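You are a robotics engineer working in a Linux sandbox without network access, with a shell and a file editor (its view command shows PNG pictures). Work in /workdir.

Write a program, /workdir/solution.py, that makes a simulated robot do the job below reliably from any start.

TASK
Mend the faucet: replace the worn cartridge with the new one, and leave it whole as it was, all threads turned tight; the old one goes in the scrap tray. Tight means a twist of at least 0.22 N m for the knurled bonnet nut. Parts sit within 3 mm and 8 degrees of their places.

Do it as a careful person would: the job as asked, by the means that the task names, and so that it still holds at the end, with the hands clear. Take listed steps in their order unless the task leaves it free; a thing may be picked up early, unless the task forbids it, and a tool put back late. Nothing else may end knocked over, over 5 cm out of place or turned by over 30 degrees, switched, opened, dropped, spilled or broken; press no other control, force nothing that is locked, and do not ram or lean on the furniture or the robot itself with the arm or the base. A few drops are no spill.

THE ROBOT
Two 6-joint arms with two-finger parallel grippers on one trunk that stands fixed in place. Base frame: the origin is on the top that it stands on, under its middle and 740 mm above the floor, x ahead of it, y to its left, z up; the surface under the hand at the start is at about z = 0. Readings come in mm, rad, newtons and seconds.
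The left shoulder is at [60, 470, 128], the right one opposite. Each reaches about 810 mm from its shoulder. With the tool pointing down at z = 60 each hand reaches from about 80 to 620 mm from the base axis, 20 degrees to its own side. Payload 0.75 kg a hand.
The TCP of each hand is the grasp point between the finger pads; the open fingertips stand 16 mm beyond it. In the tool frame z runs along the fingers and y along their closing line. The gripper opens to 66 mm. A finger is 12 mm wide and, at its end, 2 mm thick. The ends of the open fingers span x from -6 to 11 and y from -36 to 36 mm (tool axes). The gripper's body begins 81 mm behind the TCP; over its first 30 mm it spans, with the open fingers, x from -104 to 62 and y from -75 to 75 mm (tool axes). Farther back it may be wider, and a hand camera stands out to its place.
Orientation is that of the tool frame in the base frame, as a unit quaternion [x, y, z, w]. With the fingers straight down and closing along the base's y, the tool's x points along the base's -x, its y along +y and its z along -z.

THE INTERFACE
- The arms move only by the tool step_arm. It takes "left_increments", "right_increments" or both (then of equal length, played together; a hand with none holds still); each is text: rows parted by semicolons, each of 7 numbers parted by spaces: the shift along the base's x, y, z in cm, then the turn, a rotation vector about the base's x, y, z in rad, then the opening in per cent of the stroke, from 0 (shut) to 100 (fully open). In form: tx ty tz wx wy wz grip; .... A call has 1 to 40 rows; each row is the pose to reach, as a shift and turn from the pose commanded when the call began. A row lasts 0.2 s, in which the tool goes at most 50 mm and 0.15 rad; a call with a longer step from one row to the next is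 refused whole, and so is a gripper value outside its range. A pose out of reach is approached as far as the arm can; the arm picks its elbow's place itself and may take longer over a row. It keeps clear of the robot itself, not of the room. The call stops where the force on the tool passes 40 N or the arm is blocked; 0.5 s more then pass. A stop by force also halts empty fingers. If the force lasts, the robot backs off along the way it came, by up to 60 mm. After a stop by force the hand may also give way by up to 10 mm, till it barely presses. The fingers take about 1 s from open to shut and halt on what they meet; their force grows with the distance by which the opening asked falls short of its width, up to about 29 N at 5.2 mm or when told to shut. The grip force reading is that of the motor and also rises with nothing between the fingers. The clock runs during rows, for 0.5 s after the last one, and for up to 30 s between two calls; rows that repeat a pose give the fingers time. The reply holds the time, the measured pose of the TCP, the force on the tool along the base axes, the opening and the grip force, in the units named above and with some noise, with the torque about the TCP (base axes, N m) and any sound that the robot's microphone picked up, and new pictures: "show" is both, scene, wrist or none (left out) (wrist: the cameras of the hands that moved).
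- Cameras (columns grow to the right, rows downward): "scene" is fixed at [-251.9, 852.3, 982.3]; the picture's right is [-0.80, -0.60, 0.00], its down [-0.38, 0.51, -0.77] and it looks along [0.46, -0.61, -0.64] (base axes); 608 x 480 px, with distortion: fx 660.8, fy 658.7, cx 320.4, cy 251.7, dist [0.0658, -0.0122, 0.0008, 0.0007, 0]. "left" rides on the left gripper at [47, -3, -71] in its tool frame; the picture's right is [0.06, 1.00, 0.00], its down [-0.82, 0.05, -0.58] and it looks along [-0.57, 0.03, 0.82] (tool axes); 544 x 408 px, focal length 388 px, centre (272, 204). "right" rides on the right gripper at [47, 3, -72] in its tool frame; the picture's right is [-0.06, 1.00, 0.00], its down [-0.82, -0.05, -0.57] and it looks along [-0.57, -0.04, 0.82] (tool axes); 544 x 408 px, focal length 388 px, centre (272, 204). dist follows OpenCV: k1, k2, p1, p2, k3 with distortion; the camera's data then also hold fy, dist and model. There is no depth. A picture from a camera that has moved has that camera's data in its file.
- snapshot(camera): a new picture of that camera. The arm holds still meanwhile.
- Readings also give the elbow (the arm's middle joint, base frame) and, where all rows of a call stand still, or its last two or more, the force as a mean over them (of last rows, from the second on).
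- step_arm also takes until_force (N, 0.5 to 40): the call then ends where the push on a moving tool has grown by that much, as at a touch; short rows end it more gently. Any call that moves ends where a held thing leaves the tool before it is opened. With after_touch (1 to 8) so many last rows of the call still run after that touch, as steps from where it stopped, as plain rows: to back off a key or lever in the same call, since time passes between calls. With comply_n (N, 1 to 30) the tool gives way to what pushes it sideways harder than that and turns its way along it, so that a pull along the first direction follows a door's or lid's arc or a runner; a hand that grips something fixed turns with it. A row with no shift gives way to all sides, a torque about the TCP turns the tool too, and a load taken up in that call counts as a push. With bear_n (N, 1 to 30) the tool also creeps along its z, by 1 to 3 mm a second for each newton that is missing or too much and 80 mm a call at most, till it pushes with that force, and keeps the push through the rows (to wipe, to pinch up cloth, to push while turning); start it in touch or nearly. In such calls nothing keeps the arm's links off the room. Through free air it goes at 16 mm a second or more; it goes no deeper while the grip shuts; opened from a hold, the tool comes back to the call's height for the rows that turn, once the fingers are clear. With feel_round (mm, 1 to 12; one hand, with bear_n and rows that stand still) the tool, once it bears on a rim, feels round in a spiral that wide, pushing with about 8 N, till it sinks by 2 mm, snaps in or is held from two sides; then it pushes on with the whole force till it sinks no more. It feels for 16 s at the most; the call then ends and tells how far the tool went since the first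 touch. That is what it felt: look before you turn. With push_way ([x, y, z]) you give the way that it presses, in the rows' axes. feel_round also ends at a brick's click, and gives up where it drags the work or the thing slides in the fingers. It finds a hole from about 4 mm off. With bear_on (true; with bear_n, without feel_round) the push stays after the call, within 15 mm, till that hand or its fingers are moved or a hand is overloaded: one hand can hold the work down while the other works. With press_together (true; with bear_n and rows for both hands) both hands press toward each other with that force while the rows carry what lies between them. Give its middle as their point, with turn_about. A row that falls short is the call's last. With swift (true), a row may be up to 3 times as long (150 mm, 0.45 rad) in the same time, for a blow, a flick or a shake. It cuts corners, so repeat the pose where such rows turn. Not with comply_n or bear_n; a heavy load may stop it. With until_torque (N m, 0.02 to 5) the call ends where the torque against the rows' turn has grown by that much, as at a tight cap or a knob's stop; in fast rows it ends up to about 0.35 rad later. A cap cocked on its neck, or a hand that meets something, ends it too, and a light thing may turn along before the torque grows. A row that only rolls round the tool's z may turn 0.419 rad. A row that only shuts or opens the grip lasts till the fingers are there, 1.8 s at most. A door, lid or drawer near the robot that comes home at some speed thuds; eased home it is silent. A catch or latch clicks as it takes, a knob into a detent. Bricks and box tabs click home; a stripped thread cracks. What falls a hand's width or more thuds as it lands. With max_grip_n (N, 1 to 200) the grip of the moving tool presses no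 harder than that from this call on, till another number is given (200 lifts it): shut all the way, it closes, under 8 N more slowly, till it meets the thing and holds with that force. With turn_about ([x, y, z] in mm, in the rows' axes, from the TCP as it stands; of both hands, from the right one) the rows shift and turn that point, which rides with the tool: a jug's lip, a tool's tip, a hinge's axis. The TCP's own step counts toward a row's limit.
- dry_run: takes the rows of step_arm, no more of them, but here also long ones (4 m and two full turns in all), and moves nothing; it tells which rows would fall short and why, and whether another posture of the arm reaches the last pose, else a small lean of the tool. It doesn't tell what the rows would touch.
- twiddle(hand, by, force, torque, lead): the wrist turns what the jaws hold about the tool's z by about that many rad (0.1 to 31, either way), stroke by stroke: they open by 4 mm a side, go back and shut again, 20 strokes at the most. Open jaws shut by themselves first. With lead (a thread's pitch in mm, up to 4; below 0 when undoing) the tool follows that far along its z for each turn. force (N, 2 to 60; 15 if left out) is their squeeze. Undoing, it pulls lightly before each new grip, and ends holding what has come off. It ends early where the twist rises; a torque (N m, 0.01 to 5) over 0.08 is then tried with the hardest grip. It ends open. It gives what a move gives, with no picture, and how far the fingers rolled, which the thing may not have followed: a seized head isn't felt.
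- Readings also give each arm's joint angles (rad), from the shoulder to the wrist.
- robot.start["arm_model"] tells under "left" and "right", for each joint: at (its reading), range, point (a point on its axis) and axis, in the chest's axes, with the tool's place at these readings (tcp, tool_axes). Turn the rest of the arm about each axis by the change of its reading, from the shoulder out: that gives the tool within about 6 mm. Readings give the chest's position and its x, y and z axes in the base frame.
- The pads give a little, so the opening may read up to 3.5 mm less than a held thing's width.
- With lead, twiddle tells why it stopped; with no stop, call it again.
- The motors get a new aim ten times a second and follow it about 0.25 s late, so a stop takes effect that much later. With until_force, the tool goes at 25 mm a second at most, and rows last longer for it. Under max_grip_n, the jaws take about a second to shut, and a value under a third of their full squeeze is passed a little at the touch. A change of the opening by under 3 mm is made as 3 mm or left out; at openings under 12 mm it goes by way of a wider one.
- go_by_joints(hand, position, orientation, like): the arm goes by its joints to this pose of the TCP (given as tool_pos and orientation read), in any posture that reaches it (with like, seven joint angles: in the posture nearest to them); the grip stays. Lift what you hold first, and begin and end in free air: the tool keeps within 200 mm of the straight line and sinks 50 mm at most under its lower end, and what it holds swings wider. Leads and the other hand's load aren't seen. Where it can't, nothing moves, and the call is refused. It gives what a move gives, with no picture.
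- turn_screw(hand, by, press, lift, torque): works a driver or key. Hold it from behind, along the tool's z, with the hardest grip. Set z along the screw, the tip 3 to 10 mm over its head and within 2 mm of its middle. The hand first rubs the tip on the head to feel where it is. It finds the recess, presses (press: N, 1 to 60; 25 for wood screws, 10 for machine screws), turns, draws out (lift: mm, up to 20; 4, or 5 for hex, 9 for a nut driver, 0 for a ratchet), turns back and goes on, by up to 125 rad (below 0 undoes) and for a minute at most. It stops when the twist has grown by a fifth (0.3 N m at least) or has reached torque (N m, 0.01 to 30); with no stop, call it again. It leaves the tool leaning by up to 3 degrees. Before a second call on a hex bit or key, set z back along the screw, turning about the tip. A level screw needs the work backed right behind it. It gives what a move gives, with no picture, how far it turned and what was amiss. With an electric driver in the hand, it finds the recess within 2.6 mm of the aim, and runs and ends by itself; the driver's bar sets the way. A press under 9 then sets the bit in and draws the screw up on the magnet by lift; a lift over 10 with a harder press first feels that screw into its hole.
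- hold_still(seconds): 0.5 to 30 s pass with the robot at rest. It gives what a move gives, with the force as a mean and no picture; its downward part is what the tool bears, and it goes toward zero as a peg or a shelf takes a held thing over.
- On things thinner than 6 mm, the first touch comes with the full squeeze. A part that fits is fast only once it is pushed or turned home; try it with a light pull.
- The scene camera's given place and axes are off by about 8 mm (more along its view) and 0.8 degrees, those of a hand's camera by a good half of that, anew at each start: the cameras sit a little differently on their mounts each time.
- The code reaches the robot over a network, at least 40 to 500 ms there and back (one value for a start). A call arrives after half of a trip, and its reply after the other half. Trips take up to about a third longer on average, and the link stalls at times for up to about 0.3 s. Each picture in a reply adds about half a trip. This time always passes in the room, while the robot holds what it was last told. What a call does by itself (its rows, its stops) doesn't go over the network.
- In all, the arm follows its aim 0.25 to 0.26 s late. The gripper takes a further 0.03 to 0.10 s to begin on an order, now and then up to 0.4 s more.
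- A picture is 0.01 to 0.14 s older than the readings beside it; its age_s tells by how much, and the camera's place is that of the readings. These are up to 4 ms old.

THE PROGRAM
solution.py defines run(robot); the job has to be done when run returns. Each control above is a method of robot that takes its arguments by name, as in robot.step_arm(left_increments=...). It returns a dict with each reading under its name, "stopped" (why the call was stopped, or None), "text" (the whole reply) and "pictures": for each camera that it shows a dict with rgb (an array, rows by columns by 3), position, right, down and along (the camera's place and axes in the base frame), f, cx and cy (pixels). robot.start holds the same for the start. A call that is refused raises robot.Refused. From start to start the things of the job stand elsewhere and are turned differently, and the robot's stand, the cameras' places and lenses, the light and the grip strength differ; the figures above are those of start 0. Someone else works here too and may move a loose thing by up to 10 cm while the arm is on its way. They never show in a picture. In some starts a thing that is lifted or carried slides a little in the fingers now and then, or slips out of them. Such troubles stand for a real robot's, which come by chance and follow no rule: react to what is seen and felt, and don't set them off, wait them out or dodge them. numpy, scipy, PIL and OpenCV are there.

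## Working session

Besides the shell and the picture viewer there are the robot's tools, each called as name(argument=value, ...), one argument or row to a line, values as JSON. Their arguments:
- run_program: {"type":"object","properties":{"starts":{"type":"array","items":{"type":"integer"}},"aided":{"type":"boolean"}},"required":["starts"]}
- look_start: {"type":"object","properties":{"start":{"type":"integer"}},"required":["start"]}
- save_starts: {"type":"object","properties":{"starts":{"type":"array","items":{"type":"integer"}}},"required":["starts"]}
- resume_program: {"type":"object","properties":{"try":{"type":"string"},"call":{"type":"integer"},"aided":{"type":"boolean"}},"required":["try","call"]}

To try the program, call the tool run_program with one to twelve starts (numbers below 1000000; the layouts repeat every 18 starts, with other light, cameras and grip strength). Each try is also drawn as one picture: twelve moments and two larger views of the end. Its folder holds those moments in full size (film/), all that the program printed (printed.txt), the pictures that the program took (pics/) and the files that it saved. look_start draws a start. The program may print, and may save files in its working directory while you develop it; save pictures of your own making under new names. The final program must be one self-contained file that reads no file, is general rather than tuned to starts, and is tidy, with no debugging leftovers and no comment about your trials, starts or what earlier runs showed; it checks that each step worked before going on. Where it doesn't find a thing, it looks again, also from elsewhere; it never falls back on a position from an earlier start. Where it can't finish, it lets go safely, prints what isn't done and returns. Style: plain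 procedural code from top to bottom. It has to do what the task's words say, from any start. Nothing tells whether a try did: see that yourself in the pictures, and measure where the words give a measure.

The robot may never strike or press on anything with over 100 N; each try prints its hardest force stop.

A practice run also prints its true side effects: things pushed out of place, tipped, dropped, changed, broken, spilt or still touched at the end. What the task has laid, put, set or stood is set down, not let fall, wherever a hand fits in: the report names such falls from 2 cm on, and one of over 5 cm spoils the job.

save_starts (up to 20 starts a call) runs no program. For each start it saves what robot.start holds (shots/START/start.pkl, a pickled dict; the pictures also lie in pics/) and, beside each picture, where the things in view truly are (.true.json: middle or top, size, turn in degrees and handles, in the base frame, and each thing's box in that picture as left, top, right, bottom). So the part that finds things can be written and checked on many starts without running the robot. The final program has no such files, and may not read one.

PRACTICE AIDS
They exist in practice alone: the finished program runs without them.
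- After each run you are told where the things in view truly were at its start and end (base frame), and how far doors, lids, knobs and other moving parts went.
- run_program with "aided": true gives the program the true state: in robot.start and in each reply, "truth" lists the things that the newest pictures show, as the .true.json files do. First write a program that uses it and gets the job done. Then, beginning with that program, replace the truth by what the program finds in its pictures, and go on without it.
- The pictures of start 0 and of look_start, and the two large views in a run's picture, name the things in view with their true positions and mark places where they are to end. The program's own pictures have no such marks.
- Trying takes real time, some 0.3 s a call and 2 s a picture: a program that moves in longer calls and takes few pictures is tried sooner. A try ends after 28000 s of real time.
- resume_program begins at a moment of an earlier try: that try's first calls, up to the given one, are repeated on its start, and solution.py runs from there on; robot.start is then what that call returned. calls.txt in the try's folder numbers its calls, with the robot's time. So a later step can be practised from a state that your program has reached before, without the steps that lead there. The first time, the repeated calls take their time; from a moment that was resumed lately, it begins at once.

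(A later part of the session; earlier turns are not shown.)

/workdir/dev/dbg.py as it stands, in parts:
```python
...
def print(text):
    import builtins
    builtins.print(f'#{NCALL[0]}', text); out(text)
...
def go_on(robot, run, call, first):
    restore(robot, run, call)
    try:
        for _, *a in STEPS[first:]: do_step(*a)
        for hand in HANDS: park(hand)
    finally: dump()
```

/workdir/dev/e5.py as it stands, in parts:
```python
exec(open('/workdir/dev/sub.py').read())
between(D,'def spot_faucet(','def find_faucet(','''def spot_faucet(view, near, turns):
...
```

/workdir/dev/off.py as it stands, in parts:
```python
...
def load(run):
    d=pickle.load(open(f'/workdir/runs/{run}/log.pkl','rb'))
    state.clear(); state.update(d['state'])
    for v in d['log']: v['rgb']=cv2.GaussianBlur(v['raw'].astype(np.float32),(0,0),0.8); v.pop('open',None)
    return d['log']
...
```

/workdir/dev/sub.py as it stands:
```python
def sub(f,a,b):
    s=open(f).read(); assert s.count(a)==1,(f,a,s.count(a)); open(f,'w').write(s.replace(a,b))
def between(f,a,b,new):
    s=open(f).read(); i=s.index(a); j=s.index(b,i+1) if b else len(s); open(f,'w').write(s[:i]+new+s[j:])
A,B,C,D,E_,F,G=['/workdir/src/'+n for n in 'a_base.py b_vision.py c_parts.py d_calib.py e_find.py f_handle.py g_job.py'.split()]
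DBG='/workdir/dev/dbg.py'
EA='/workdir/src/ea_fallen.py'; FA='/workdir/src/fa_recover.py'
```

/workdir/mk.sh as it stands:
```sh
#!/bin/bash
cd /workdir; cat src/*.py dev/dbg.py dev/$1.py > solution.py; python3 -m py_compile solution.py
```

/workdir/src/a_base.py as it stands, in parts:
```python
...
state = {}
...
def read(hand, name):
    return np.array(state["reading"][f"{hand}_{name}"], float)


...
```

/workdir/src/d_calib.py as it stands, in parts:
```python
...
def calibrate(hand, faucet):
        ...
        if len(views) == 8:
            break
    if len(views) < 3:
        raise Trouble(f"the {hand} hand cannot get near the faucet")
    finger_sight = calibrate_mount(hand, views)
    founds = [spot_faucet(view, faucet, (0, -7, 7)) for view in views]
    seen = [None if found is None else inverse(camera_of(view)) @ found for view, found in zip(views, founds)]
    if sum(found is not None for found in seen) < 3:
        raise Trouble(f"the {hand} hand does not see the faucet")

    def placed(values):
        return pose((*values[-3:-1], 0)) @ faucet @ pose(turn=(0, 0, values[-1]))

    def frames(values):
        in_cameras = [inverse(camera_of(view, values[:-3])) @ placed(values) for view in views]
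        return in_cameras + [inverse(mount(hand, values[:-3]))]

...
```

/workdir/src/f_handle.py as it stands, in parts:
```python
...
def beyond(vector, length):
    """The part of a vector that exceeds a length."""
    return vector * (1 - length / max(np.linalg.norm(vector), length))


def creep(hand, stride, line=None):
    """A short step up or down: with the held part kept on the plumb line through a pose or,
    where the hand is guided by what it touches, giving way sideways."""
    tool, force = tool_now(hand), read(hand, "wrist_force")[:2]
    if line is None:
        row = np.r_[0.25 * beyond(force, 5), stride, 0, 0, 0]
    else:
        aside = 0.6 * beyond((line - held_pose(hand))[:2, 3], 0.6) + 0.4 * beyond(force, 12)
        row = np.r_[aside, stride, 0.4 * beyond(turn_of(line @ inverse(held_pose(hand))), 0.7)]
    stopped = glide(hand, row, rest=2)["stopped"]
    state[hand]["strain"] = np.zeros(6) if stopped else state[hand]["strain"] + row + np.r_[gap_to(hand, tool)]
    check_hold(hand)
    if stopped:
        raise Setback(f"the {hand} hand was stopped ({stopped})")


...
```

```bash
cd /workdir && sed -i 's/raise Trouble(f"the {hand} hand does not see the faucet")/raise Setback(f"the {hand} hand does not see the faucet")/' src/d_calib.py; show(){ grep -E "^#($2) " runs/$1/trace.txt | awk '{$2="";$3="";$4="";print}' | sed 's/ w=.*//' | cut -c1-150; }; show 045_start108 '31[5-9]|3[2-4][0-9]'; grep -E 'look' runs/045_start108/trace.txt | grep -A1 '^#352' | cut -c1-400
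```

```text
#315    p=[367. -8.7 177.7] yaw=-59.9 z=[ 7.3 -12.7] u=[368.9 -12.4 120.7] F=[3.1, -5.4, -1.9] T=[-0.08, -0.05, 0.03]
#316    p=[368.4 -8.1 177.9] yaw=-59.9 z=[ 7.6 -12.6] u=[370.6 -11.6 121. ] F=[3.5, -5.0, -1.0] T=[0.08, 0.08, -0.06]
#317    p=[368.7 -8.2 178.1] yaw=-59.9 z=[ 7.6 -12.6] u=[370.9 -11.7 121.2] F=[4.9, -7.9, 0.7] T=[0.07, 0.05, -0.06]
#318    p=[367.5 -8.4 178.2] yaw=-59.9 z=[ 7.3 -12.7] u=[369.4 -12.1 121.3] F=[2.2, -3.3, -1.4] T=[-0.04, -0.1, -0.05]
#319    p=[367.9 -8.8 178.4] yaw=-59.9 z=[ 7.4 -12.9] u=[370. -12.7 121.5] F=[4.6, -8.9, 2.2] T=[0.12, -0.01, -0.06]
#320    p=[368.3 -9.2 176.3] yaw=-59.9 z=[ 7.4 -13.1] u=[370.4 -13.2 119.4] F=[5.2, -7.2, 1.6] T=[0.1, 0.03, -0.02]
#321    p=[368. -8.5 172.2] yaw=-59.8 z=[ 7.3 -12.9] u=[369.9 -12.2 115.3] F=[6.7, -9.5, 2.7] T=[0.15, 0.01, -0.07]
#322    p=[368.3 -9.4 171.2] yaw=-59.9 z=[ 7.5 -13.2] u=[370.4 -13.5 114.3] F=[5.6, -10.0, 2.7] T=[0.07, 0.01, -0.04]
#323    p=[368.2 -9.2 171. ] yaw=-59.8 z=[ 7.7 -13.5] u=[370.6 -13.6 114.2] F=[6.3, -10.6, 3.4] T=[0.02, -0.07, -0.05]
#324    p=[368.2 -9.1 170.9] yaw=-59.8 z=[ 7.9 -13.7] u=[370.7 -13.8 114.1] F=[6.0, -9.1, 3.5] T=[0.07, 0.0, 0.0]
#325    p=[368.1 -9. 170.9] yaw=-59.7 z=[ 8. -13.9] u=[370.8 -13.9 114.1] F=[4.7, -9.2, 3.0] T=[-0.2, -0.05, 0.03]
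#326    p=[368. -9. 170.9] yaw=-59.7 z=[ 8. -13.9] u=[370.7 -13.9 114.1] F=[3.8, -7.5, 2.5] T=[-0.23, -0.02, -0.02]
#327    p=[367.6 -8. 171.1] yaw=-59.8 z=[ 7.9 -13.9] u=[370.2 -12.8 114.3] F=[0.5, -1.9, 1.5] T=[-0.28, -0.18, 0.0]
#328    p=[367.6 -7.9 171.1] yaw=-59.8 z=[ 7.9 -13.9] u=[370.2 -12.7 114.3] F=[4.5, -6.5, 6.0] T=[0.02, -0.01, 0.03]
#329    p=[367.5 -8. 170.9] yaw=-59.9 z=[ 8. -13.8] u=[370.3 -12.8 114.1] F=[0.5, -1.3, 3.6] T=[-0.31, -0.02, 0.0]
#330    p=[366.1 -6.1 165.5] yaw=-59.8 z=[ 7.7 -13. ] u=[368.5 -10. 108.7] F=[-2.7, 3.0, -0.4] T=[-0.31, -0.19, 0.03]
#331    p=[366.4 -6.2 164.3] yaw=-59.8 z=[ 7.6 -13.1] u=[368.7 -10.2 107.5] F=[-0.3, 0.5, 2.6] T=[-0.12, -0.04, 0.02]
#332    p=[366.5 -6.5 163.3] yaw=-59.9 z=[ 7.6 -13.1] u=[368.8 -10.5 106.5] F=[3.2, -5.1, 8.2] T=[0.07, -0.01, 0.08]
#333    p=[366.4 -6.6 162.8] yaw=-59.8 z=[ 7.7 -13.1] u=[368.8 -10.6 105.9] F=[2.3, -7.0, 9.2] T=[0.17, 0.17, 0.08]
#334    p=[366.4 -6.6 162.8] yaw=-59.9 z=[ 7.7 -13.1] u=[368.8 -10.6 105.9] F=[0.9, -2.2, 9.3] T=[0.18, 0.17, 0.09]
#335    p=[366.6 -6.5 162.8] yaw=-59.9 z=[ 7.8 -13.4] u=[369. -10.9 105.9] F=[1.2, -2.4, 11.6] T=[0.25, 0.22, 0.05]
#336    p=[366.7 -6.7 162.5] yaw=-59.8 z=[ 8. -13.7] u=[369.4 -11.3 105.7] F=[-1.3, -1.5, 13.6] T=[0.26, 0.16, 0.08]
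#337    p=[366.9 -6.7 162.3] yaw=-59.8 z=[ 8.1 -13.7] u=[369.7 -11.4 105.5] F=[-0.8, -0.7, 14.7] T=[0.27, 0.17, 0.07]
#338    p=[366.6 -7. 162. ] yaw=-59.8 z=[ 8.2 -14. ] u=[369.5 -12. 105.2] F=[-0.2, -0.5, 16.5] T=[0.26, 0.2, 0.07]
#339    p=[367.3 -7.5 161.4] yaw=-59.8 z=[ 8.3 -14.2] u=[370.3 -12.7 104.6] F=[0.2, 0.4, 15.1] T=[0.26, 0.2, 0.07]
#340    p=[367.5 -7.7 160.8] yaw=-59.8 z=[ 8.6 -14.5] u=[370.8 -13.2 104.1] F=[0.0, -1.9, 17.0] T=[0.26, 0.21, 0.05]
#341    p=[367.6 -7.8 160.1] yaw=-59.8 z=[ 8.7 -14.6] u=[371. -13.3 103.4] F=[0.0, -1.3, 17.1] T=[0.3, 0.19, 0.07]
#342    p=[367.6 -7.8 159.9] yaw=-59.8 z=[ 8.7 -14.7] u=[371. -13.5 103.2] F=[0.0, -0.1, 20.5] T=[0.33, 0.26, 0.05]
#343    p=[367.7 -7.9 159.7] yaw=-59.8 z=[ 8.9 -15.1] u=[371.2 -13.9 103.1] F=[0.1, -1.1, 21.6] T=[0.39, 0.26, 0.08]
#344    p=[367.7 -7.9 159.5] yaw=-59.8 z=[ 9. -15.1] u=[371.3 -14. 102.9] F=[-0.9, 0.4, 23.3] T=[0.51, 0.41, 0.15]
#345    p=[367.7 -8.1 159.6] yaw=-59.8 z=[ 9.1 -15.2] u=[371.4 -14.3 103. ] F=[-1.6, 3.3, 25.1] T=[0.58, 0.4, 0.11]
#346    p=[367.8 -8.1 159.4] yaw=-59.8 z=[ 9.1 -15.3] u=[371.6 -14.4 102.8] F=[-2.5, 3.6, 27.9] T=[0.66, 0.47, 0.07]
#347    p=[367.8 -8.1 159.2] yaw=-59.7 z=[ 9.2 -15.5] u=[371.7 -14.6 102.6] F=[-2.2, 1.5, 28.2] T=[0.63, 0.45, 0.08]
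#348    p=[367.9 -8.1 158.8] yaw=-59.7 z=[ 9.3 -15.7] u=[371.8 -14.8 102.2] F=[-1.9, 3.0, 29.2] T=[0.66, 0.42, 0.13]
#349    p=[368. -8.2 158.4] yaw=-59.6 z=[ 9.4 -15.7] u=[372. -15. 101.9] F=[-4.8, 7.7, 26.7] T=[0.58, 0.45, 0.11]
#352 look<look<check_grip<fit l t=517.0 p=[368.   -8.7 157.2] yaw=-59.7 z=[  9.6 -16.1] u=[372.2 -15.8 100.8] F=[-3.8, 4.8, 33.4] T=[0.49, 0.48, 0.03] w=21.6 
   look 41 faucet [344.0, 3.0, 59.0] yaw -118.0 tilt 0 z [0.0, 117.0]; new cartridge [372.0, -10.0, 137.0] yaw -117.0 tilt 6 z [101.0, 172.0]; knurled bonnet nut [194.0, -221.0, 8.0] yaw -178.0 tilt 0 z [0.0, 16.0]; chrome dome cap [159.0, -296.0, 14.0] yaw -107.0 tilt 0 z [0.0, 28.0]; chrome lever handle [131.0, -166.0, 13.0] yaw -48.0 tilt 0 z [0.0, 26.0]; worn cartridge [327.0, -277.0, 37.0] ya
```

```bash
cd /workdir && show(){ grep -E "^#($2) " runs/$1/trace.txt | awk '{$2="";$3="";$4="";print}' | sed 's/ w=.*//' | cut -c1-150; }; show 045_start108 '47[7-9]|4[89][0-9]|50[0-9]|51[0-3]' | awk 'NR%2==0'; python3 - <<'EOF'
import pickle
L=pickle.load(open('/workdir/runs/045_start108/log.pkl','rb'))['log']
for i,v in enumerate(L):
    if v['call'] in (306,352,463,514): print(i,v['call'],[ (t['name'],t['centre'],t['yaw'],t['tilt']) for t in v['truth'] if t['name'] in ('faucet','new cartridge')])
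EOF
```

```text
#478    p=[370.8 -11.8 174.6] yaw=-54.4 z=[ 8.2 -11.3] u=[371. -12.2 120.1] F=[4.3, -7.9, 1.9] T=[0.1, 0.01, 0.11]
#480    p=[370.5 -11.6 165.4] yaw=-54.4 z=[ 7.9 -11.2] u=[370.4 -11.8 111. ] F=[6.8, -10.7, 0.9] T=[0.03, 0.0, 0.03]
#482    p=[370.9 -12.2 164.4] yaw=-54.4 z=[ 8.1 -11.4] u=[370.9 -12.6 110. ] F=[3.7, -7.9, 1.7] T=[0.11, 0.04, 0.08]
#484    p=[371. -12.4 161.1] yaw=-54.3 z=[ 8. -11.3] u=[370.9 -12.7 106.6] F=[3.5, -5.0, 2.0] T=[0.15, 0.09, 0.05]
#486    p=[371.1 -12.3 159.7] yaw=-54.3 z=[ 8.2 -11.5] u=[371.2 -12.8 105.3] F=[1.6, -4.3, 6.9] T=[0.32, 0.21, 0.02]
#488    p=[371. -11.9 159. ] yaw=-54.4 z=[ 8.3 -11.9] u=[371.3 -12.8 104.6] F=[0.4, -4.4, 8.4] T=[0.38, 0.26, 0.04]
#490    p=[371.1 -11.9 158.9] yaw=-54.4 z=[ 8.6 -12.3] u=[371.6 -13.2 104.5] F=[1.0, -1.3, 11.4] T=[0.35, 0.28, -0.03]
#492    p=[371.1 -12.2 158.2] yaw=-54.4 z=[ 8.9 -12.7] u=[372. -13.9 103.8] F=[-1.1, -0.4, 12.2] T=[0.42, 0.26, 0.03]
#494    p=[371.5 -12.4 155.1] yaw=-54.5 z=[ 8.9 -12.7] u=[372.4 -14. 100.7] F=[-1.9, 1.7, 13.3] T=[0.43, 0.29, -0.01]
#496    p=[371.2 -12.2 153.8] yaw=-54.4 z=[ 9.4 -13. ] u=[372.5 -14.2 99.4] F=[-1.8, 1.0, 14.7] T=[0.44, 0.36, -0.17]
#498    p=[371.2 -12.1 153.7] yaw=-54.4 z=[ 9.6 -13.5] u=[372.8 -14.6 99.3] F=[-2.7, 3.2, 17.9] T=[0.49, 0.38, -0.11]
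#500    p=[371.2 -12.1 153.5] yaw=-54.5 z=[ 9.9 -13.8] u=[373. -14.9 99.2] F=[-6.3, 8.0, 18.5] T=[0.47, 0.34, -0.09]
#502    p=[371.2 -12.1 148.2] yaw=-54.4 z=[ 10. -13.8] u=[373.1 -14.9 93.9] F=[-2.8, 4.2, 19.5] T=[0.47, 0.35, -0.06]
#504    p=[371.3 -12.2 144.3] yaw=-54.4 z=[ 10. -13.8] u=[373.2 -15. 90. ] F=[-4.0, 5.3, 21.6] T=[0.44, 0.32, -0.06]
#506    p=[370.8 -12. 139.3] yaw=-54.4 z=[ 10.1 -14. ] u=[372.9 -15. 85. ] F=[-3.4, 4.2, 19.9] T=[0.35, 0.27, -0.08]
#508    p=[370.9 -11.9 139.1] yaw=-54.4 z=[ 10.3 -14.4] u=[373.1 -15.3 84.9] F=[-4.8, 5.3, 24.1] T=[0.55, 0.29, -0.06]
#510    p=[370.8 -11.8 139.2] yaw=-54.3 z=[ 10.6 -14.8] u=[373.3 -15.5 84.9] F=[-5.3, 5.7, 28.7] T=[0.62, 0.26, -0.06]
#512    p=[370.7 -11.7 139.1] yaw=-54.4 z=[ 10.9 -15.1] u=[373.5 -15.7 84.9] F=[-5.6, 7.8, 31.0] T=[0.72, 0.28, -0.06]
40 306 [('faucet', [344.0, 3.0, 59.0], -118.0, 0), ('new cartridge', [375.0, -14.0, 161.0], -117.0, 2)]
41 352 [('faucet', [344.0, 3.0, 59.0], -118.0, 0), ('new cartridge', [372.0, -10.0, 137.0], -117.0, 6)]
55 463 [('faucet', [343.0, 4.0, 59.0], -117.0, 0), ('new cartridge', [373.0, -12.0, 160.0], -119.0, 1)]
56 514 [('faucet', [343.0, 4.0, 59.0], -117.0, 0), ('new cartridge', [374.0, -12.0, 118.0], -115.0, 0)]
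```

```bash
cd /workdir && cat > dev/e6.py <<'EOF'
exec(open('/workdir/dev/sub.py').read())
sub(F,'''    where the hand is guided by what it touches, giving way sideways."""''','''    where the hand is guided by what it touches, giving way sideways and to the part's tilt."""''')
sub(F,'''        row = np.r_[0.25 * beyond(force, 5), stride, 0, 0, 0]''','''        cocking = read(hand, "wrist_torque")[:2] * (state[hand]["holding"] is not None)
        row = np.r_[0.25 * beyond(force, 5), stride, 2 * beyond(cocking, 0.15), 0]''')
EOF
python3 dev/e6.py; cat > dev/goon.py <<'EOF'
import glob
def run(robot):
    name=open('/workdir/dev/goon.txt').read().split()[0]
    d=pickle.load(open(f'/workdir/runs/{name}/log.pkl','rb'))
    calls=open(f'/workdir/runs/{name}/calls.txt').read().split('\n')
    clock={int(l.split()[0]):float(l.split()[1]) for l in calls if l[:1].isdigit()}
    marks=sorted(d['marks']); call=min(marks,key=lambda c:abs(clock[c]-robot.start['clock']))
    go_on(robot,name,call,marks.index(call)+8-len(marks) if len(marks)==8 else marks.index(call))
EOF
echo 045_start108 > dev/goon.txt; ./mk.sh goon
```

```text
(no output)
```

resume_program(
  try="045_start108",
  call=268,
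  aided=true,
)

```text
start 108: the program ran to its end; ended at 934 s after 386 calls; force stops 0; side effects: none; picture: runs/046_start108/film.png
truly, at the start (base frame, mm): faucet middle [343.0, 8.0, 59.0], turned -115.0 degrees; new cartridge middle [334.0, 314.0, 37.0], turned 119.0 degrees; chrome dome cap middle [375.0, -7.0, 121.0], turned -115.0 degrees; chrome lever handle middle [341.0, 9.0, 150.0], turned -115.0 degrees; scrap tray top [330.0, -279.0, 4.0], turned -69.0 degrees; scrap tray middle [330.0, -279.0, 15.0], turned -69.0 degrees; white parts tray middle [327.0, 364.0, 8.0], turned -83.0 degrees; faucet leaflet middle [614.0, 259.0, 133.0], turned -91.0 degrees
truly, at the end (base frame, mm): faucet middle [344.0, 2.0, 59.0], turned -118.0 degrees; new cartridge middle [375.0, -14.0, 118.0], turned -117.0 degrees; worn cartridge middle [327.0, -277.0, 37.0], turned -136.0 degrees; scrap tray top [330.0, -279.0, 4.0], turned -69.0 degrees; white parts tray middle [327.0, 364.0, 8.0], turned -83.0 degrees; scrap tray middle [330.0, -279.0, 15.0], turned -69.0 degrees; orange crew t-shirt middle [557.0, -368.0, 44.0], its own corners (two of the hem, then the upper outer ends) [[463.0, -375.0, 3.0], [567.0, -349.0, 2.0], [476.0, -496.0, 12.0], [488.0, -308.0, 1.0]], the middle of its top edge [667.0, -399.0, 5.0], 12% lying open; faucet leaflet middle [614.0, 259.0, 133.0], turned -91.0 degrees
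```

```bash
cd /workdir && python3 dev/sumry.py 046; cat > dev/show.sh <<'EOF'
#!/bin/bash
# show.sh RUN PATTERN [every]
grep -E "^#[0-9]+ $2" /workdir/runs/$1/trace.txt | awk -v n=${3:-1} 'NR%n==0{$2="";$3="";$4="";print}' | sed 's/ w=[0-9.]*//; s/ p=\[[^]]*\]//; s/  */ /g' | cut -c1-130
EOF
chmod +x dev/show.sh; dev/show.sh 046_start108 'creep<feel_in<fit_c'; dev/show.sh 046_start108 'creep<feel_in<press_'
```

```text
046_start108 grip 0.69 up 0.75 Fmax 33 pull  | in T4/2 F32/32 T7/4 F10/14 F2/11 F2/16 T44/16 F13/23 T8/3 T13/15 | run [0.11, 0.1, 0.12, -0.42] T 14 [0.47, 0.51, 0.52] | snap snap | home
#317 yaw=-57.4 z=[ 7.1 -10.5] u=[370.3 -13.4 105.4] F=[3.9, -5.5, 2.3] T=[0.08, 0.0, -0.03]
#318 yaw=-57.5 z=[ 7.2 -10.5] u=[370.5 -13.6 105.3] F=[3.3, -3.2, 1.9] T=[0.1, -0.01, -0.09]
#319 yaw=-57.3 z=[ 7.2 -10.5] u=[370.6 -14.1 104.5] F=[3.8, -5.9, 7.8] T=[0.24, 0.16, -0.04]
#320 yaw=-57.4 z=[ 7.1 -10.6] u=[370.4 -14.1 104.5] F=[-2.9, 6.7, -0.8] T=[-0.09, -0.09, -0.1]
#321 yaw=-57.4 z=[ 7.3 -10.8] u=[370.7 -14.4 104.2] F=[3.8, -4.4, 9.1] T=[0.23, 0.1, -0.04]
#322 yaw=-57.4 z=[ 7.3 -10.8] u=[370.7 -14.4 104.2] F=[2.4, -1.3, 6.8] T=[0.27, 0.13, -0.04]
#323 yaw=-57.3 z=[ 7.3 -10.7] u=[370.8 -14.5 102.5] F=[4.4, -3.7, 10.1] T=[0.2, 0.18, -0.12]
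#324 yaw=-57.3 z=[ 7.3 -10.7] u=[370.8 -14.6 100.5] F=[2.5, -2.6, 9.5] T=[0.25, 0.19, -0.06]
#325 yaw=-57.3 z=[ 7.3 -10.7] u=[370.8 -14.5 100.5] F=[-2.6, 4.7, 4.9] T=[-0.03, 0.05, -0.08]
#326 yaw=-57.3 z=[ 7.3 -10.7] u=[370.8 -14.6 100.4] F=[0.0, 2.0, 8.9] T=[0.23, 0.16, -0.04]
#327 yaw=-57.3 z=[ 7.2 -10.7] u=[371. -14.7 99.6] F=[-1.2, 1.9, 8.9] T=[0.12, -0.02, -0.05]
#328 yaw=-57.4 z=[ 7.2 -10.8] u=[371. -14.8 99.6] F=[-2.6, 3.9, 12.2] T=[0.24, 0.04, -0.04]
#329 yaw=-57.3 z=[ 7.2 -10.9] u=[371.3 -15.2 99.4] F=[1.4, -0.5, 15.7] T=[0.34, 0.12, -0.04]
#330 yaw=-57.3 z=[ 7.3 -11. ] u=[371.4 -15.3 99.3] F=[-2.7, 5.8, 12.6] T=[0.14, 0.04, -0.08]
#331 yaw=-57.2 z=[ 7.5 -11.2] u=[371.7 -15.3 98.8] F=[0.7, -1.0, 18.6] T=[0.29, 0.12, -0.06]
#332 yaw=-57.2 z=[ 7.4 -11. ] u=[371.6 -15.2 97.7] F=[-1.0, 1.8, 16.7] T=[0.2, 0.1, -0.06]
#333 yaw=-57.2 z=[ 7.4 -11. ] u=[371.6 -15.5 96.2] F=[0.4, 0.5, 17.8] T=[0.25, 0.17, -0.09]
#334 yaw=-57.3 z=[ 7.1 -10.6] u=[371.4 -14.9 92.1] F=[-2.0, 3.5, 14.5] T=[0.03, 0.1, -0.06]
#335 yaw=-57.3 z=[ 7.1 -10.6] u=[371.5 -15.2 91.6] F=[-0.4, 1.2, 17.9] T=[0.26, 0.16, -0.06]
#336 yaw=-57.3 z=[ 7.1 -10.6] u=[371.6 -14.8 89.1] F=[-0.3, 1.4, 18.1] T=[0.23, 0.18, -0.04]
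#337 yaw=-57.3 z=[ 6.8 -10.2] u=[371.4 -14.6 85.1] F=[-2.5, 4.8, 15.2] T=[0.07, 0.08, -0.05]
#338 yaw=-57.2 z=[ 7.1 -10.3] u=[371.6 -14.6 84.8] F=[1.8, 0.7, 18.2] T=[0.19, 0.2, -0.08]
#339 yaw=-57.2 z=[ 7. -10.3] u=[371.5 -14.5 84.7] F=[-4.5, 6.4, 15.4] T=[-0.05, 0.0, 0.07]
#340 yaw=-57.2 z=[ 7. -10.3] u=[371.6 -14.5 84.7] F=[-0.9, 1.7, 21.5] T=[0.26, 0.17, 0.05]
#341 yaw=-57.2 z=[ 7.1 -10.4] u=[371.7 -14.5 84.7] F=[-1.6, 1.2, 24.4] T=[0.27, 0.19, 0.06]
#342 yaw=-57.2 z=[ 7.1 -10.4] u=[371.7 -14.5 84.6] F=[-2.8, 5.6, 23.3] T=[0.17, 0.2, 0.08]
#343 yaw=-57.3 z=[ 7.1 -10.5] u=[371.7 -14.6 84.6] F=[-5.8, 10.1, 20.7] T=[0.07, -0.08, 0.07]
#344 yaw=-57.3 z=[ 7. -10.6] u=[371.7 -14.7 84.6] F=[0.1, 0.5, 29.2] T=[0.32, 0.11, 0.07]
#345 yaw=-57.4 z=[ 7. -10.6] u=[371.6 -14.7 84.6] F=[-5.4, 8.9, 26.0] T=[0.06, 0.01, -0.08]
#346 yaw=-57.4 z=[ 7.2 -10.8] u=[371.6 -15. 84.2] F=[0.2, 0.6, 32.2] T=[0.32, 0.11, -0.03]
#347 yaw=-57.2 z=[ 7.3 -10.8] u=[371.7 -15. 84.2] F=[-1.9, 4.6, 28.8] T=[0.16, 0.13, -0.08]
#348 yaw=-57.2 z=[ 7.3 -10.8] u=[371.7 -15.1 84.2] F=[-1.3, 2.7, 32.5] T=[0.26, 0.13, -0.05]
#539 yaw=59.8 z=[3.5 4.7] u=[375.8 -15.6 110.2] F=[0.4, -3.0, 3.8] T=[0.19, -0.16, -0.07]
#540 yaw=59.8 z=[3.5 4.7] u=[375.8 -15.6 110.1] F=[2.0, 1.1, 6.4] T=[0.04, -0.02, -0.08]
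#541 yaw=59.8 z=[3.6 4.9] u=[375.9 -15.3 109.9] F=[5.6, 5.9, 12.8] T=[-0.03, 0.02, -0.07]
#542 yaw=59.8 z=[3.5 5. ] u=[375.9 -15.2 109.9] F=[0.8, -2.1, 11.2] T=[-0.01, 0.04, -0.05]
#543 yaw=59.7 z=[3.6 5.1] u=[375.9 -14.7 109.9] F=[3.8, 3.2, 15.5] T=[-0.08, 0.1, -0.04]
#544 yaw=59.7 z=[3.9 5.3] u=[376. -14.6 109.8] F=[3.4, 2.2, 16.9] T=[-0.08, 0.14, -0.05]
#545 yaw=59.7 z=[4. 5.5] u=[376.2 -14.5 109.8] F=[3.2, 1.7, 19.2] T=[-0.1, 0.1, -0.04]
#546 yaw=59.7 z=[3.9 5.6] u=[376.4 -14.3 109.7] F=[2.7, 1.6, 19.2] T=[-0.13, 0.08, -0.06]
#547 yaw=59.8 z=[4.2 5.9] u=[376.7 -14.1 107.9] F=[2.1, 1.7, 20.4] T=[-0.14, 0.07, -0.03]
#548 yaw=59.8 z=[4.3 5.9] u=[376.9 -14.1 107.1] F=[2.3, -0.6, 19.5] T=[-0.12, 0.09, -0.06]
#549 yaw=59.9 z=[4.2 6. ] u=[377. -13.7 105.1] F=[1.7, 0.0, 21.0] T=[-0.09, 0.04, -0.06]
#550 yaw=59.9 z=[4.4 6. ] u=[377. -13.7 104.8] F=[2.2, -0.2, 23.2] T=[-0.24, 0.08, -0.05]
#551 yaw=59.9 z=[4.4 6. ] u=[377. -13.7 104.8] F=[1.8, 0.3, 22.5] T=[-0.19, 0.02, -0.08]
#637 yaw=5.2 z=[11.3 2.3] u=[376.9 -15.4 138.7] F=[2.1, 1.8, -1.6] T=[-0.03, 0.08, 0.05]
#638 yaw=5.2 z=[11.4 2.4] u=[377.6 -14.9 138.6] F=[4.0, 7.4, 2.6] T=[-0.13, 0.13, 0.04]
#639 yaw=5.2 z=[11.5 2.4] u=[377.9 -14.8 138.4] F=[4.6, 6.2, 5.5] T=[-0.21, 0.07, 0.04]
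#640 yaw=5.2 z=[11.6 2.5] u=[377.9 -14.8 138.4] F=[1.6, 2.8, 4.5] T=[-0.2, 0.16, 0.05]
#641 yaw=5.3 z=[11.7 2.7] u=[377.8 -15. 138.2] F=[-2.8, -4.8, 0.8] T=[-0.05, -0.06, 0.01]
#642 yaw=5.3 z=[11.7 2.9] u=[377.8 -14.9 138.3] F=[-2.4, -3.7, 1.3] T=[-0.15, -0.02, 0.0]
#643 yaw=5.3 z=[11.8 3. ] u=[377.9 -14.8 138. ] F=[1.6, 2.6, 8.3] T=[-0.26, 0.11, 0.02]
#644 yaw=5.3 z=[11.9 3.1] u=[378.1 -14.8 138. ] F=[1.9, 2.4, 11.0] T=[-0.31, 0.15, 0.05]
#645 yaw=5.3 z=[11.9 3.1] u=[378.1 -14.8 138. ] F=[-3.8, -4.8, 8.3] T=[-0.17, 0.04, -0.03]
#646 yaw=5.4 z=[12. 3.2] u=[378.1 -14.7 137.9] F=[0.0, 1.1, 11.6] T=[-0.21, 0.13, 0.0]
#647 yaw=5.3 z=[12.1 3.2] u=[378.1 -14.8 137.9] F=[-4.1, -3.8, 7.7] T=[-0.07, 0.09, 0.04]
#648 yaw=5.3 z=[12.1 3.2] u=[378.1 -14.8 137.8] F=[-0.1, 0.1, 15.0] T=[-0.29, 0.16, 0.03]
#649 yaw=5.3 z=[12.1 3.1] u=[377.8 -15. 137.3] F=[-5.8, -8.3, 12.0] T=[-0.29, 0.09, 0.05] heard: snap
```

```bash
cd /workdir && grep '^\*\*' runs/046_start108/trace.txt | awk '/== call .* press_on dome/{p=1} p' | cut -c1-170; dev/show.sh 046_start108 'creep<feel_in<put_on' | awk '{n=substr($1,2)+0} n>480 && n<540' | awk 'NR%2==0'; python3 - <<'EOF'
import pickle
L=pickle.load(open('/workdir/runs/046_start108/log.pkl','rb'))['log']
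for i,v in enumerate(L):
    if v['call']>440: print(i,v['call'],v['who'][:30],[ (t['name'][:12],t['centre'],t['yaw'],t['tilt']) for t in v['truth'] if t['name'] in ('faucet','chrome dome cap')])
EOF
```

```text
** == call 464 press_on dome cap
**   locate #466 OPENED [377.  -15.    0.1] yaw -118.0 l moved [ 0.1 -1.4  0.5] tilt 6 looks 1
**   locate #470 dome cap [ 159.8 -296.1    2.6] yaw -110.8 l moved [-0.4 -0.8  2.6] tilt 6 looks 1
**   fit_upright #475 dome cap 0.75 moved [ 0.5  1.1 -0.5]
**   check_grip #485 0.82 [ -0.5  -0.1 -19.5] yaw -178.4 lean [-0.9 -0.4]
**   feel_in #538 True 44 steps Fz 2..16 side 17 u=[375.8 -15.6 110.2]
**   feel_in #551 False 13 steps Fz 4..23 side 8 u=[377.  -13.7 104.8]
**       #588 creep<press_home<press_on<persist<do heard: snap..
** == call 592 press_on lever
**   locate #596 OPENED [376.7 -15.3   0.5] yaw -118.7 l moved [-0.3 -0.3  0.4] tilt 12 looks 1
**   locate #600 lever [ 159.3 -140.1    1.4] yaw -46.9 moved [-0.8 -0.9  1.4] tilt 12 looks 1
**   fit_upright #605 lever 0.90 moved [0.5 0.7 0. ]
**   check_grip #613 0.88 [  2.3  -0.5 -20.3] yaw -121.1 lean [-0.6  1. ]
**   feel_in #636 True 8 steps Fz -0..3 side 14 u=[377.  -15.4 138.7]
**       #649 creep<feel_in<press_on<persist<do_st heard: snap..
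**   feel_in #649 True 13 steps Fz -2..15 side 10 u=[377.8 -15.  137.3]
#496 yaw=60.2 z=[3. 4.3] u=[377.1 -13.9 125.1] F=[3.8, 5.7, 6.7] T=[-0.17, 0.13, 0.06]
#498 yaw=60.2 z=[2.8 4.1] u=[376.9 -14.5 118.1] F=[3.4, 4.3, 2.0] T=[-0.08, 0.07, 0.06]
#500 yaw=60.1 z=[3.2 4.4] u=[377.1 -14.7 118. ] F=[3.0, 5.0, 8.0] T=[-0.18, 0.04, -0.02]
#502 yaw=60.1 z=[3.1 4.5] u=[377.1 -14.7 117.9] F=[2.9, 4.2, 8.1] T=[-0.2, 0.07, -0.01]
#504 yaw=60.1 z=[3.2 4.7] u=[377.1 -14.8 117.8] F=[2.0, 4.0, 9.8] T=[-0.21, 0.07, -0.04]
#506 yaw=60.1 z=[3.2 4.7] u=[377.1 -14.9 117.9] F=[1.9, 2.9, 6.9] T=[-0.19, 0.06, -0.02]
#508 yaw=60.1 z=[3.2 5. ] u=[377.1 -14.9 117.9] F=[0.0, 1.9, 9.2] T=[-0.21, 0.11, -0.09]
#510 yaw=60.1 z=[3.1 4.9] u=[377.1 -14.9 117.8] F=[-7.3, -8.3, 4.6] T=[-0.02, -0.06, -0.08]
#512 yaw=60.1 z=[3.1 4.9] u=[377.1 -14.9 117.8] F=[-7.4, -9.8, 5.7] T=[-0.03, -0.05, -0.08]
#514 yaw=60.1 z=[3.1 4.9] u=[377.1 -14.9 117.8] F=[-5.1, -7.1, 11.5] T=[-0.25, 0.1, 0.0]
#516 yaw=60.2 z=[3.1 4.6] u=[377.1 -15. 117.7] F=[-9.0, -12.2, 9.7] T=[-0.02, 0.05, -0.01]
#518 yaw=60.2 z=[3.2 4.7] u=[377.2 -14.9 117.7] F=[-4.4, -5.3, 11.9] T=[-0.07, 0.15, 0.02]
#520 yaw=60.2 z=[3.4 4.9] u=[377.1 -14.9 117.7] F=[-0.3, 1.3, 14.0] T=[-0.23, 0.15, 0.02]
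#522 yaw=60.2 z=[3.5 5.1] u=[377. -15. 117.5] F=[2.3, 2.0, 12.4] T=[-0.16, 0.09, 0.05]
#524 yaw=60.2 z=[3.5 5.2] u=[377. -15. 117.5] F=[-1.8, -2.4, 7.6] T=[0.12, -0.11, 0.02]
#526 yaw=60.2 z=[3.2 4.8] u=[376.9 -15. 117.4] F=[-4.5, -6.5, 5.9] T=[0.17, 0.03, 0.09]
#528 yaw=60.2 z=[3. 4.4] u=[376.9 -15.1 117.4] F=[-7.2, -9.9, 9.6] T=[0.05, 0.05, 0.07]
#530 yaw=60.0 z=[2.8 3.9] u=[376.9 -15.2 117.4] F=[-0.7, -3.5, 12.7] T=[-0.17, 0.18, 0.1]
#532 yaw=59.6 z=[3.1 3.9] u=[377. -15. 117.5] F=[-3.1, -8.2, 11.5] T=[-0.08, 0.12, 0.1]
#534 yaw=59.5 z=[3.5 4.4] u=[377.1 -14.8 117.3] F=[2.8, 0.1, 14.0] T=[-0.12, 0.1, 0.1]
#536 yaw=59.5 z=[3.6 4.6] u=[377. -14.9 117.3] F=[5.3, 4.6, 13.2] T=[0.01, 0.06, 0.03]
#538 yaw=59.7 z=[3.4 4.7] u=[375.8 -15.6 110.2] F=[10.0, 10.4, 7.0] T=[0.0, -0.04, -0.09]
12 466 look_at<locate<locate_faucet<p [('faucet', [344.0, 2.0, 59.0], -118.0, 0), ('chrome dome ', [159.0, -296.0, 14.0], -107.0, 0)]
13 470 look_at<locate<pick_up<put_on< [('faucet', [344.0, 2.0, 59.0], -118.0, 0), ('chrome dome ', [159.0, -296.0, 14.0], -107.0, 0)]
14 475 reach_round<grasp<pick_up<put_ [('faucet', [344.0, 2.0, 59.0], -118.0, 0), ('chrome dome ', [159.0, -296.0, 14.0], -107.0, 0)]
15 485 check_grip<put_on<press_on<per [('faucet', [344.0, 2.0, 59.0], -118.0, 0), ('chrome dome ', [379.0, -12.0, 187.0], -114.0, 4)]
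16 596 look_at<locate<locate_faucet<p [('faucet', [344.0, 2.0, 59.0], -118.0, 0), ('chrome dome ', [376.0, -14.0, 121.0], -103.0, 0)]
17 600 look_at<locate<pick_up<put_on< [('faucet', [344.0, 2.0, 59.0], -118.0, 0), ('chrome dome ', [376.0, -14.0, 121.0], -103.0, 0)]
18 605 reach_round<grasp<pick_up<put_ [('faucet', [344.0, 2.0, 59.0], -118.0, 0), ('chrome dome ', [376.0, -14.0, 121.0], -103.0, 0)]
19 613 check_grip<put_on<press_on<per [('faucet', [344.0, 2.0, 59.0], -118.0, 0), ('chrome dome ', [376.0, -14.0, 121.0], -103.0, 0)]
```

```bash
cd /workdir && ./mk.sh full
```

```text
(no output)
```

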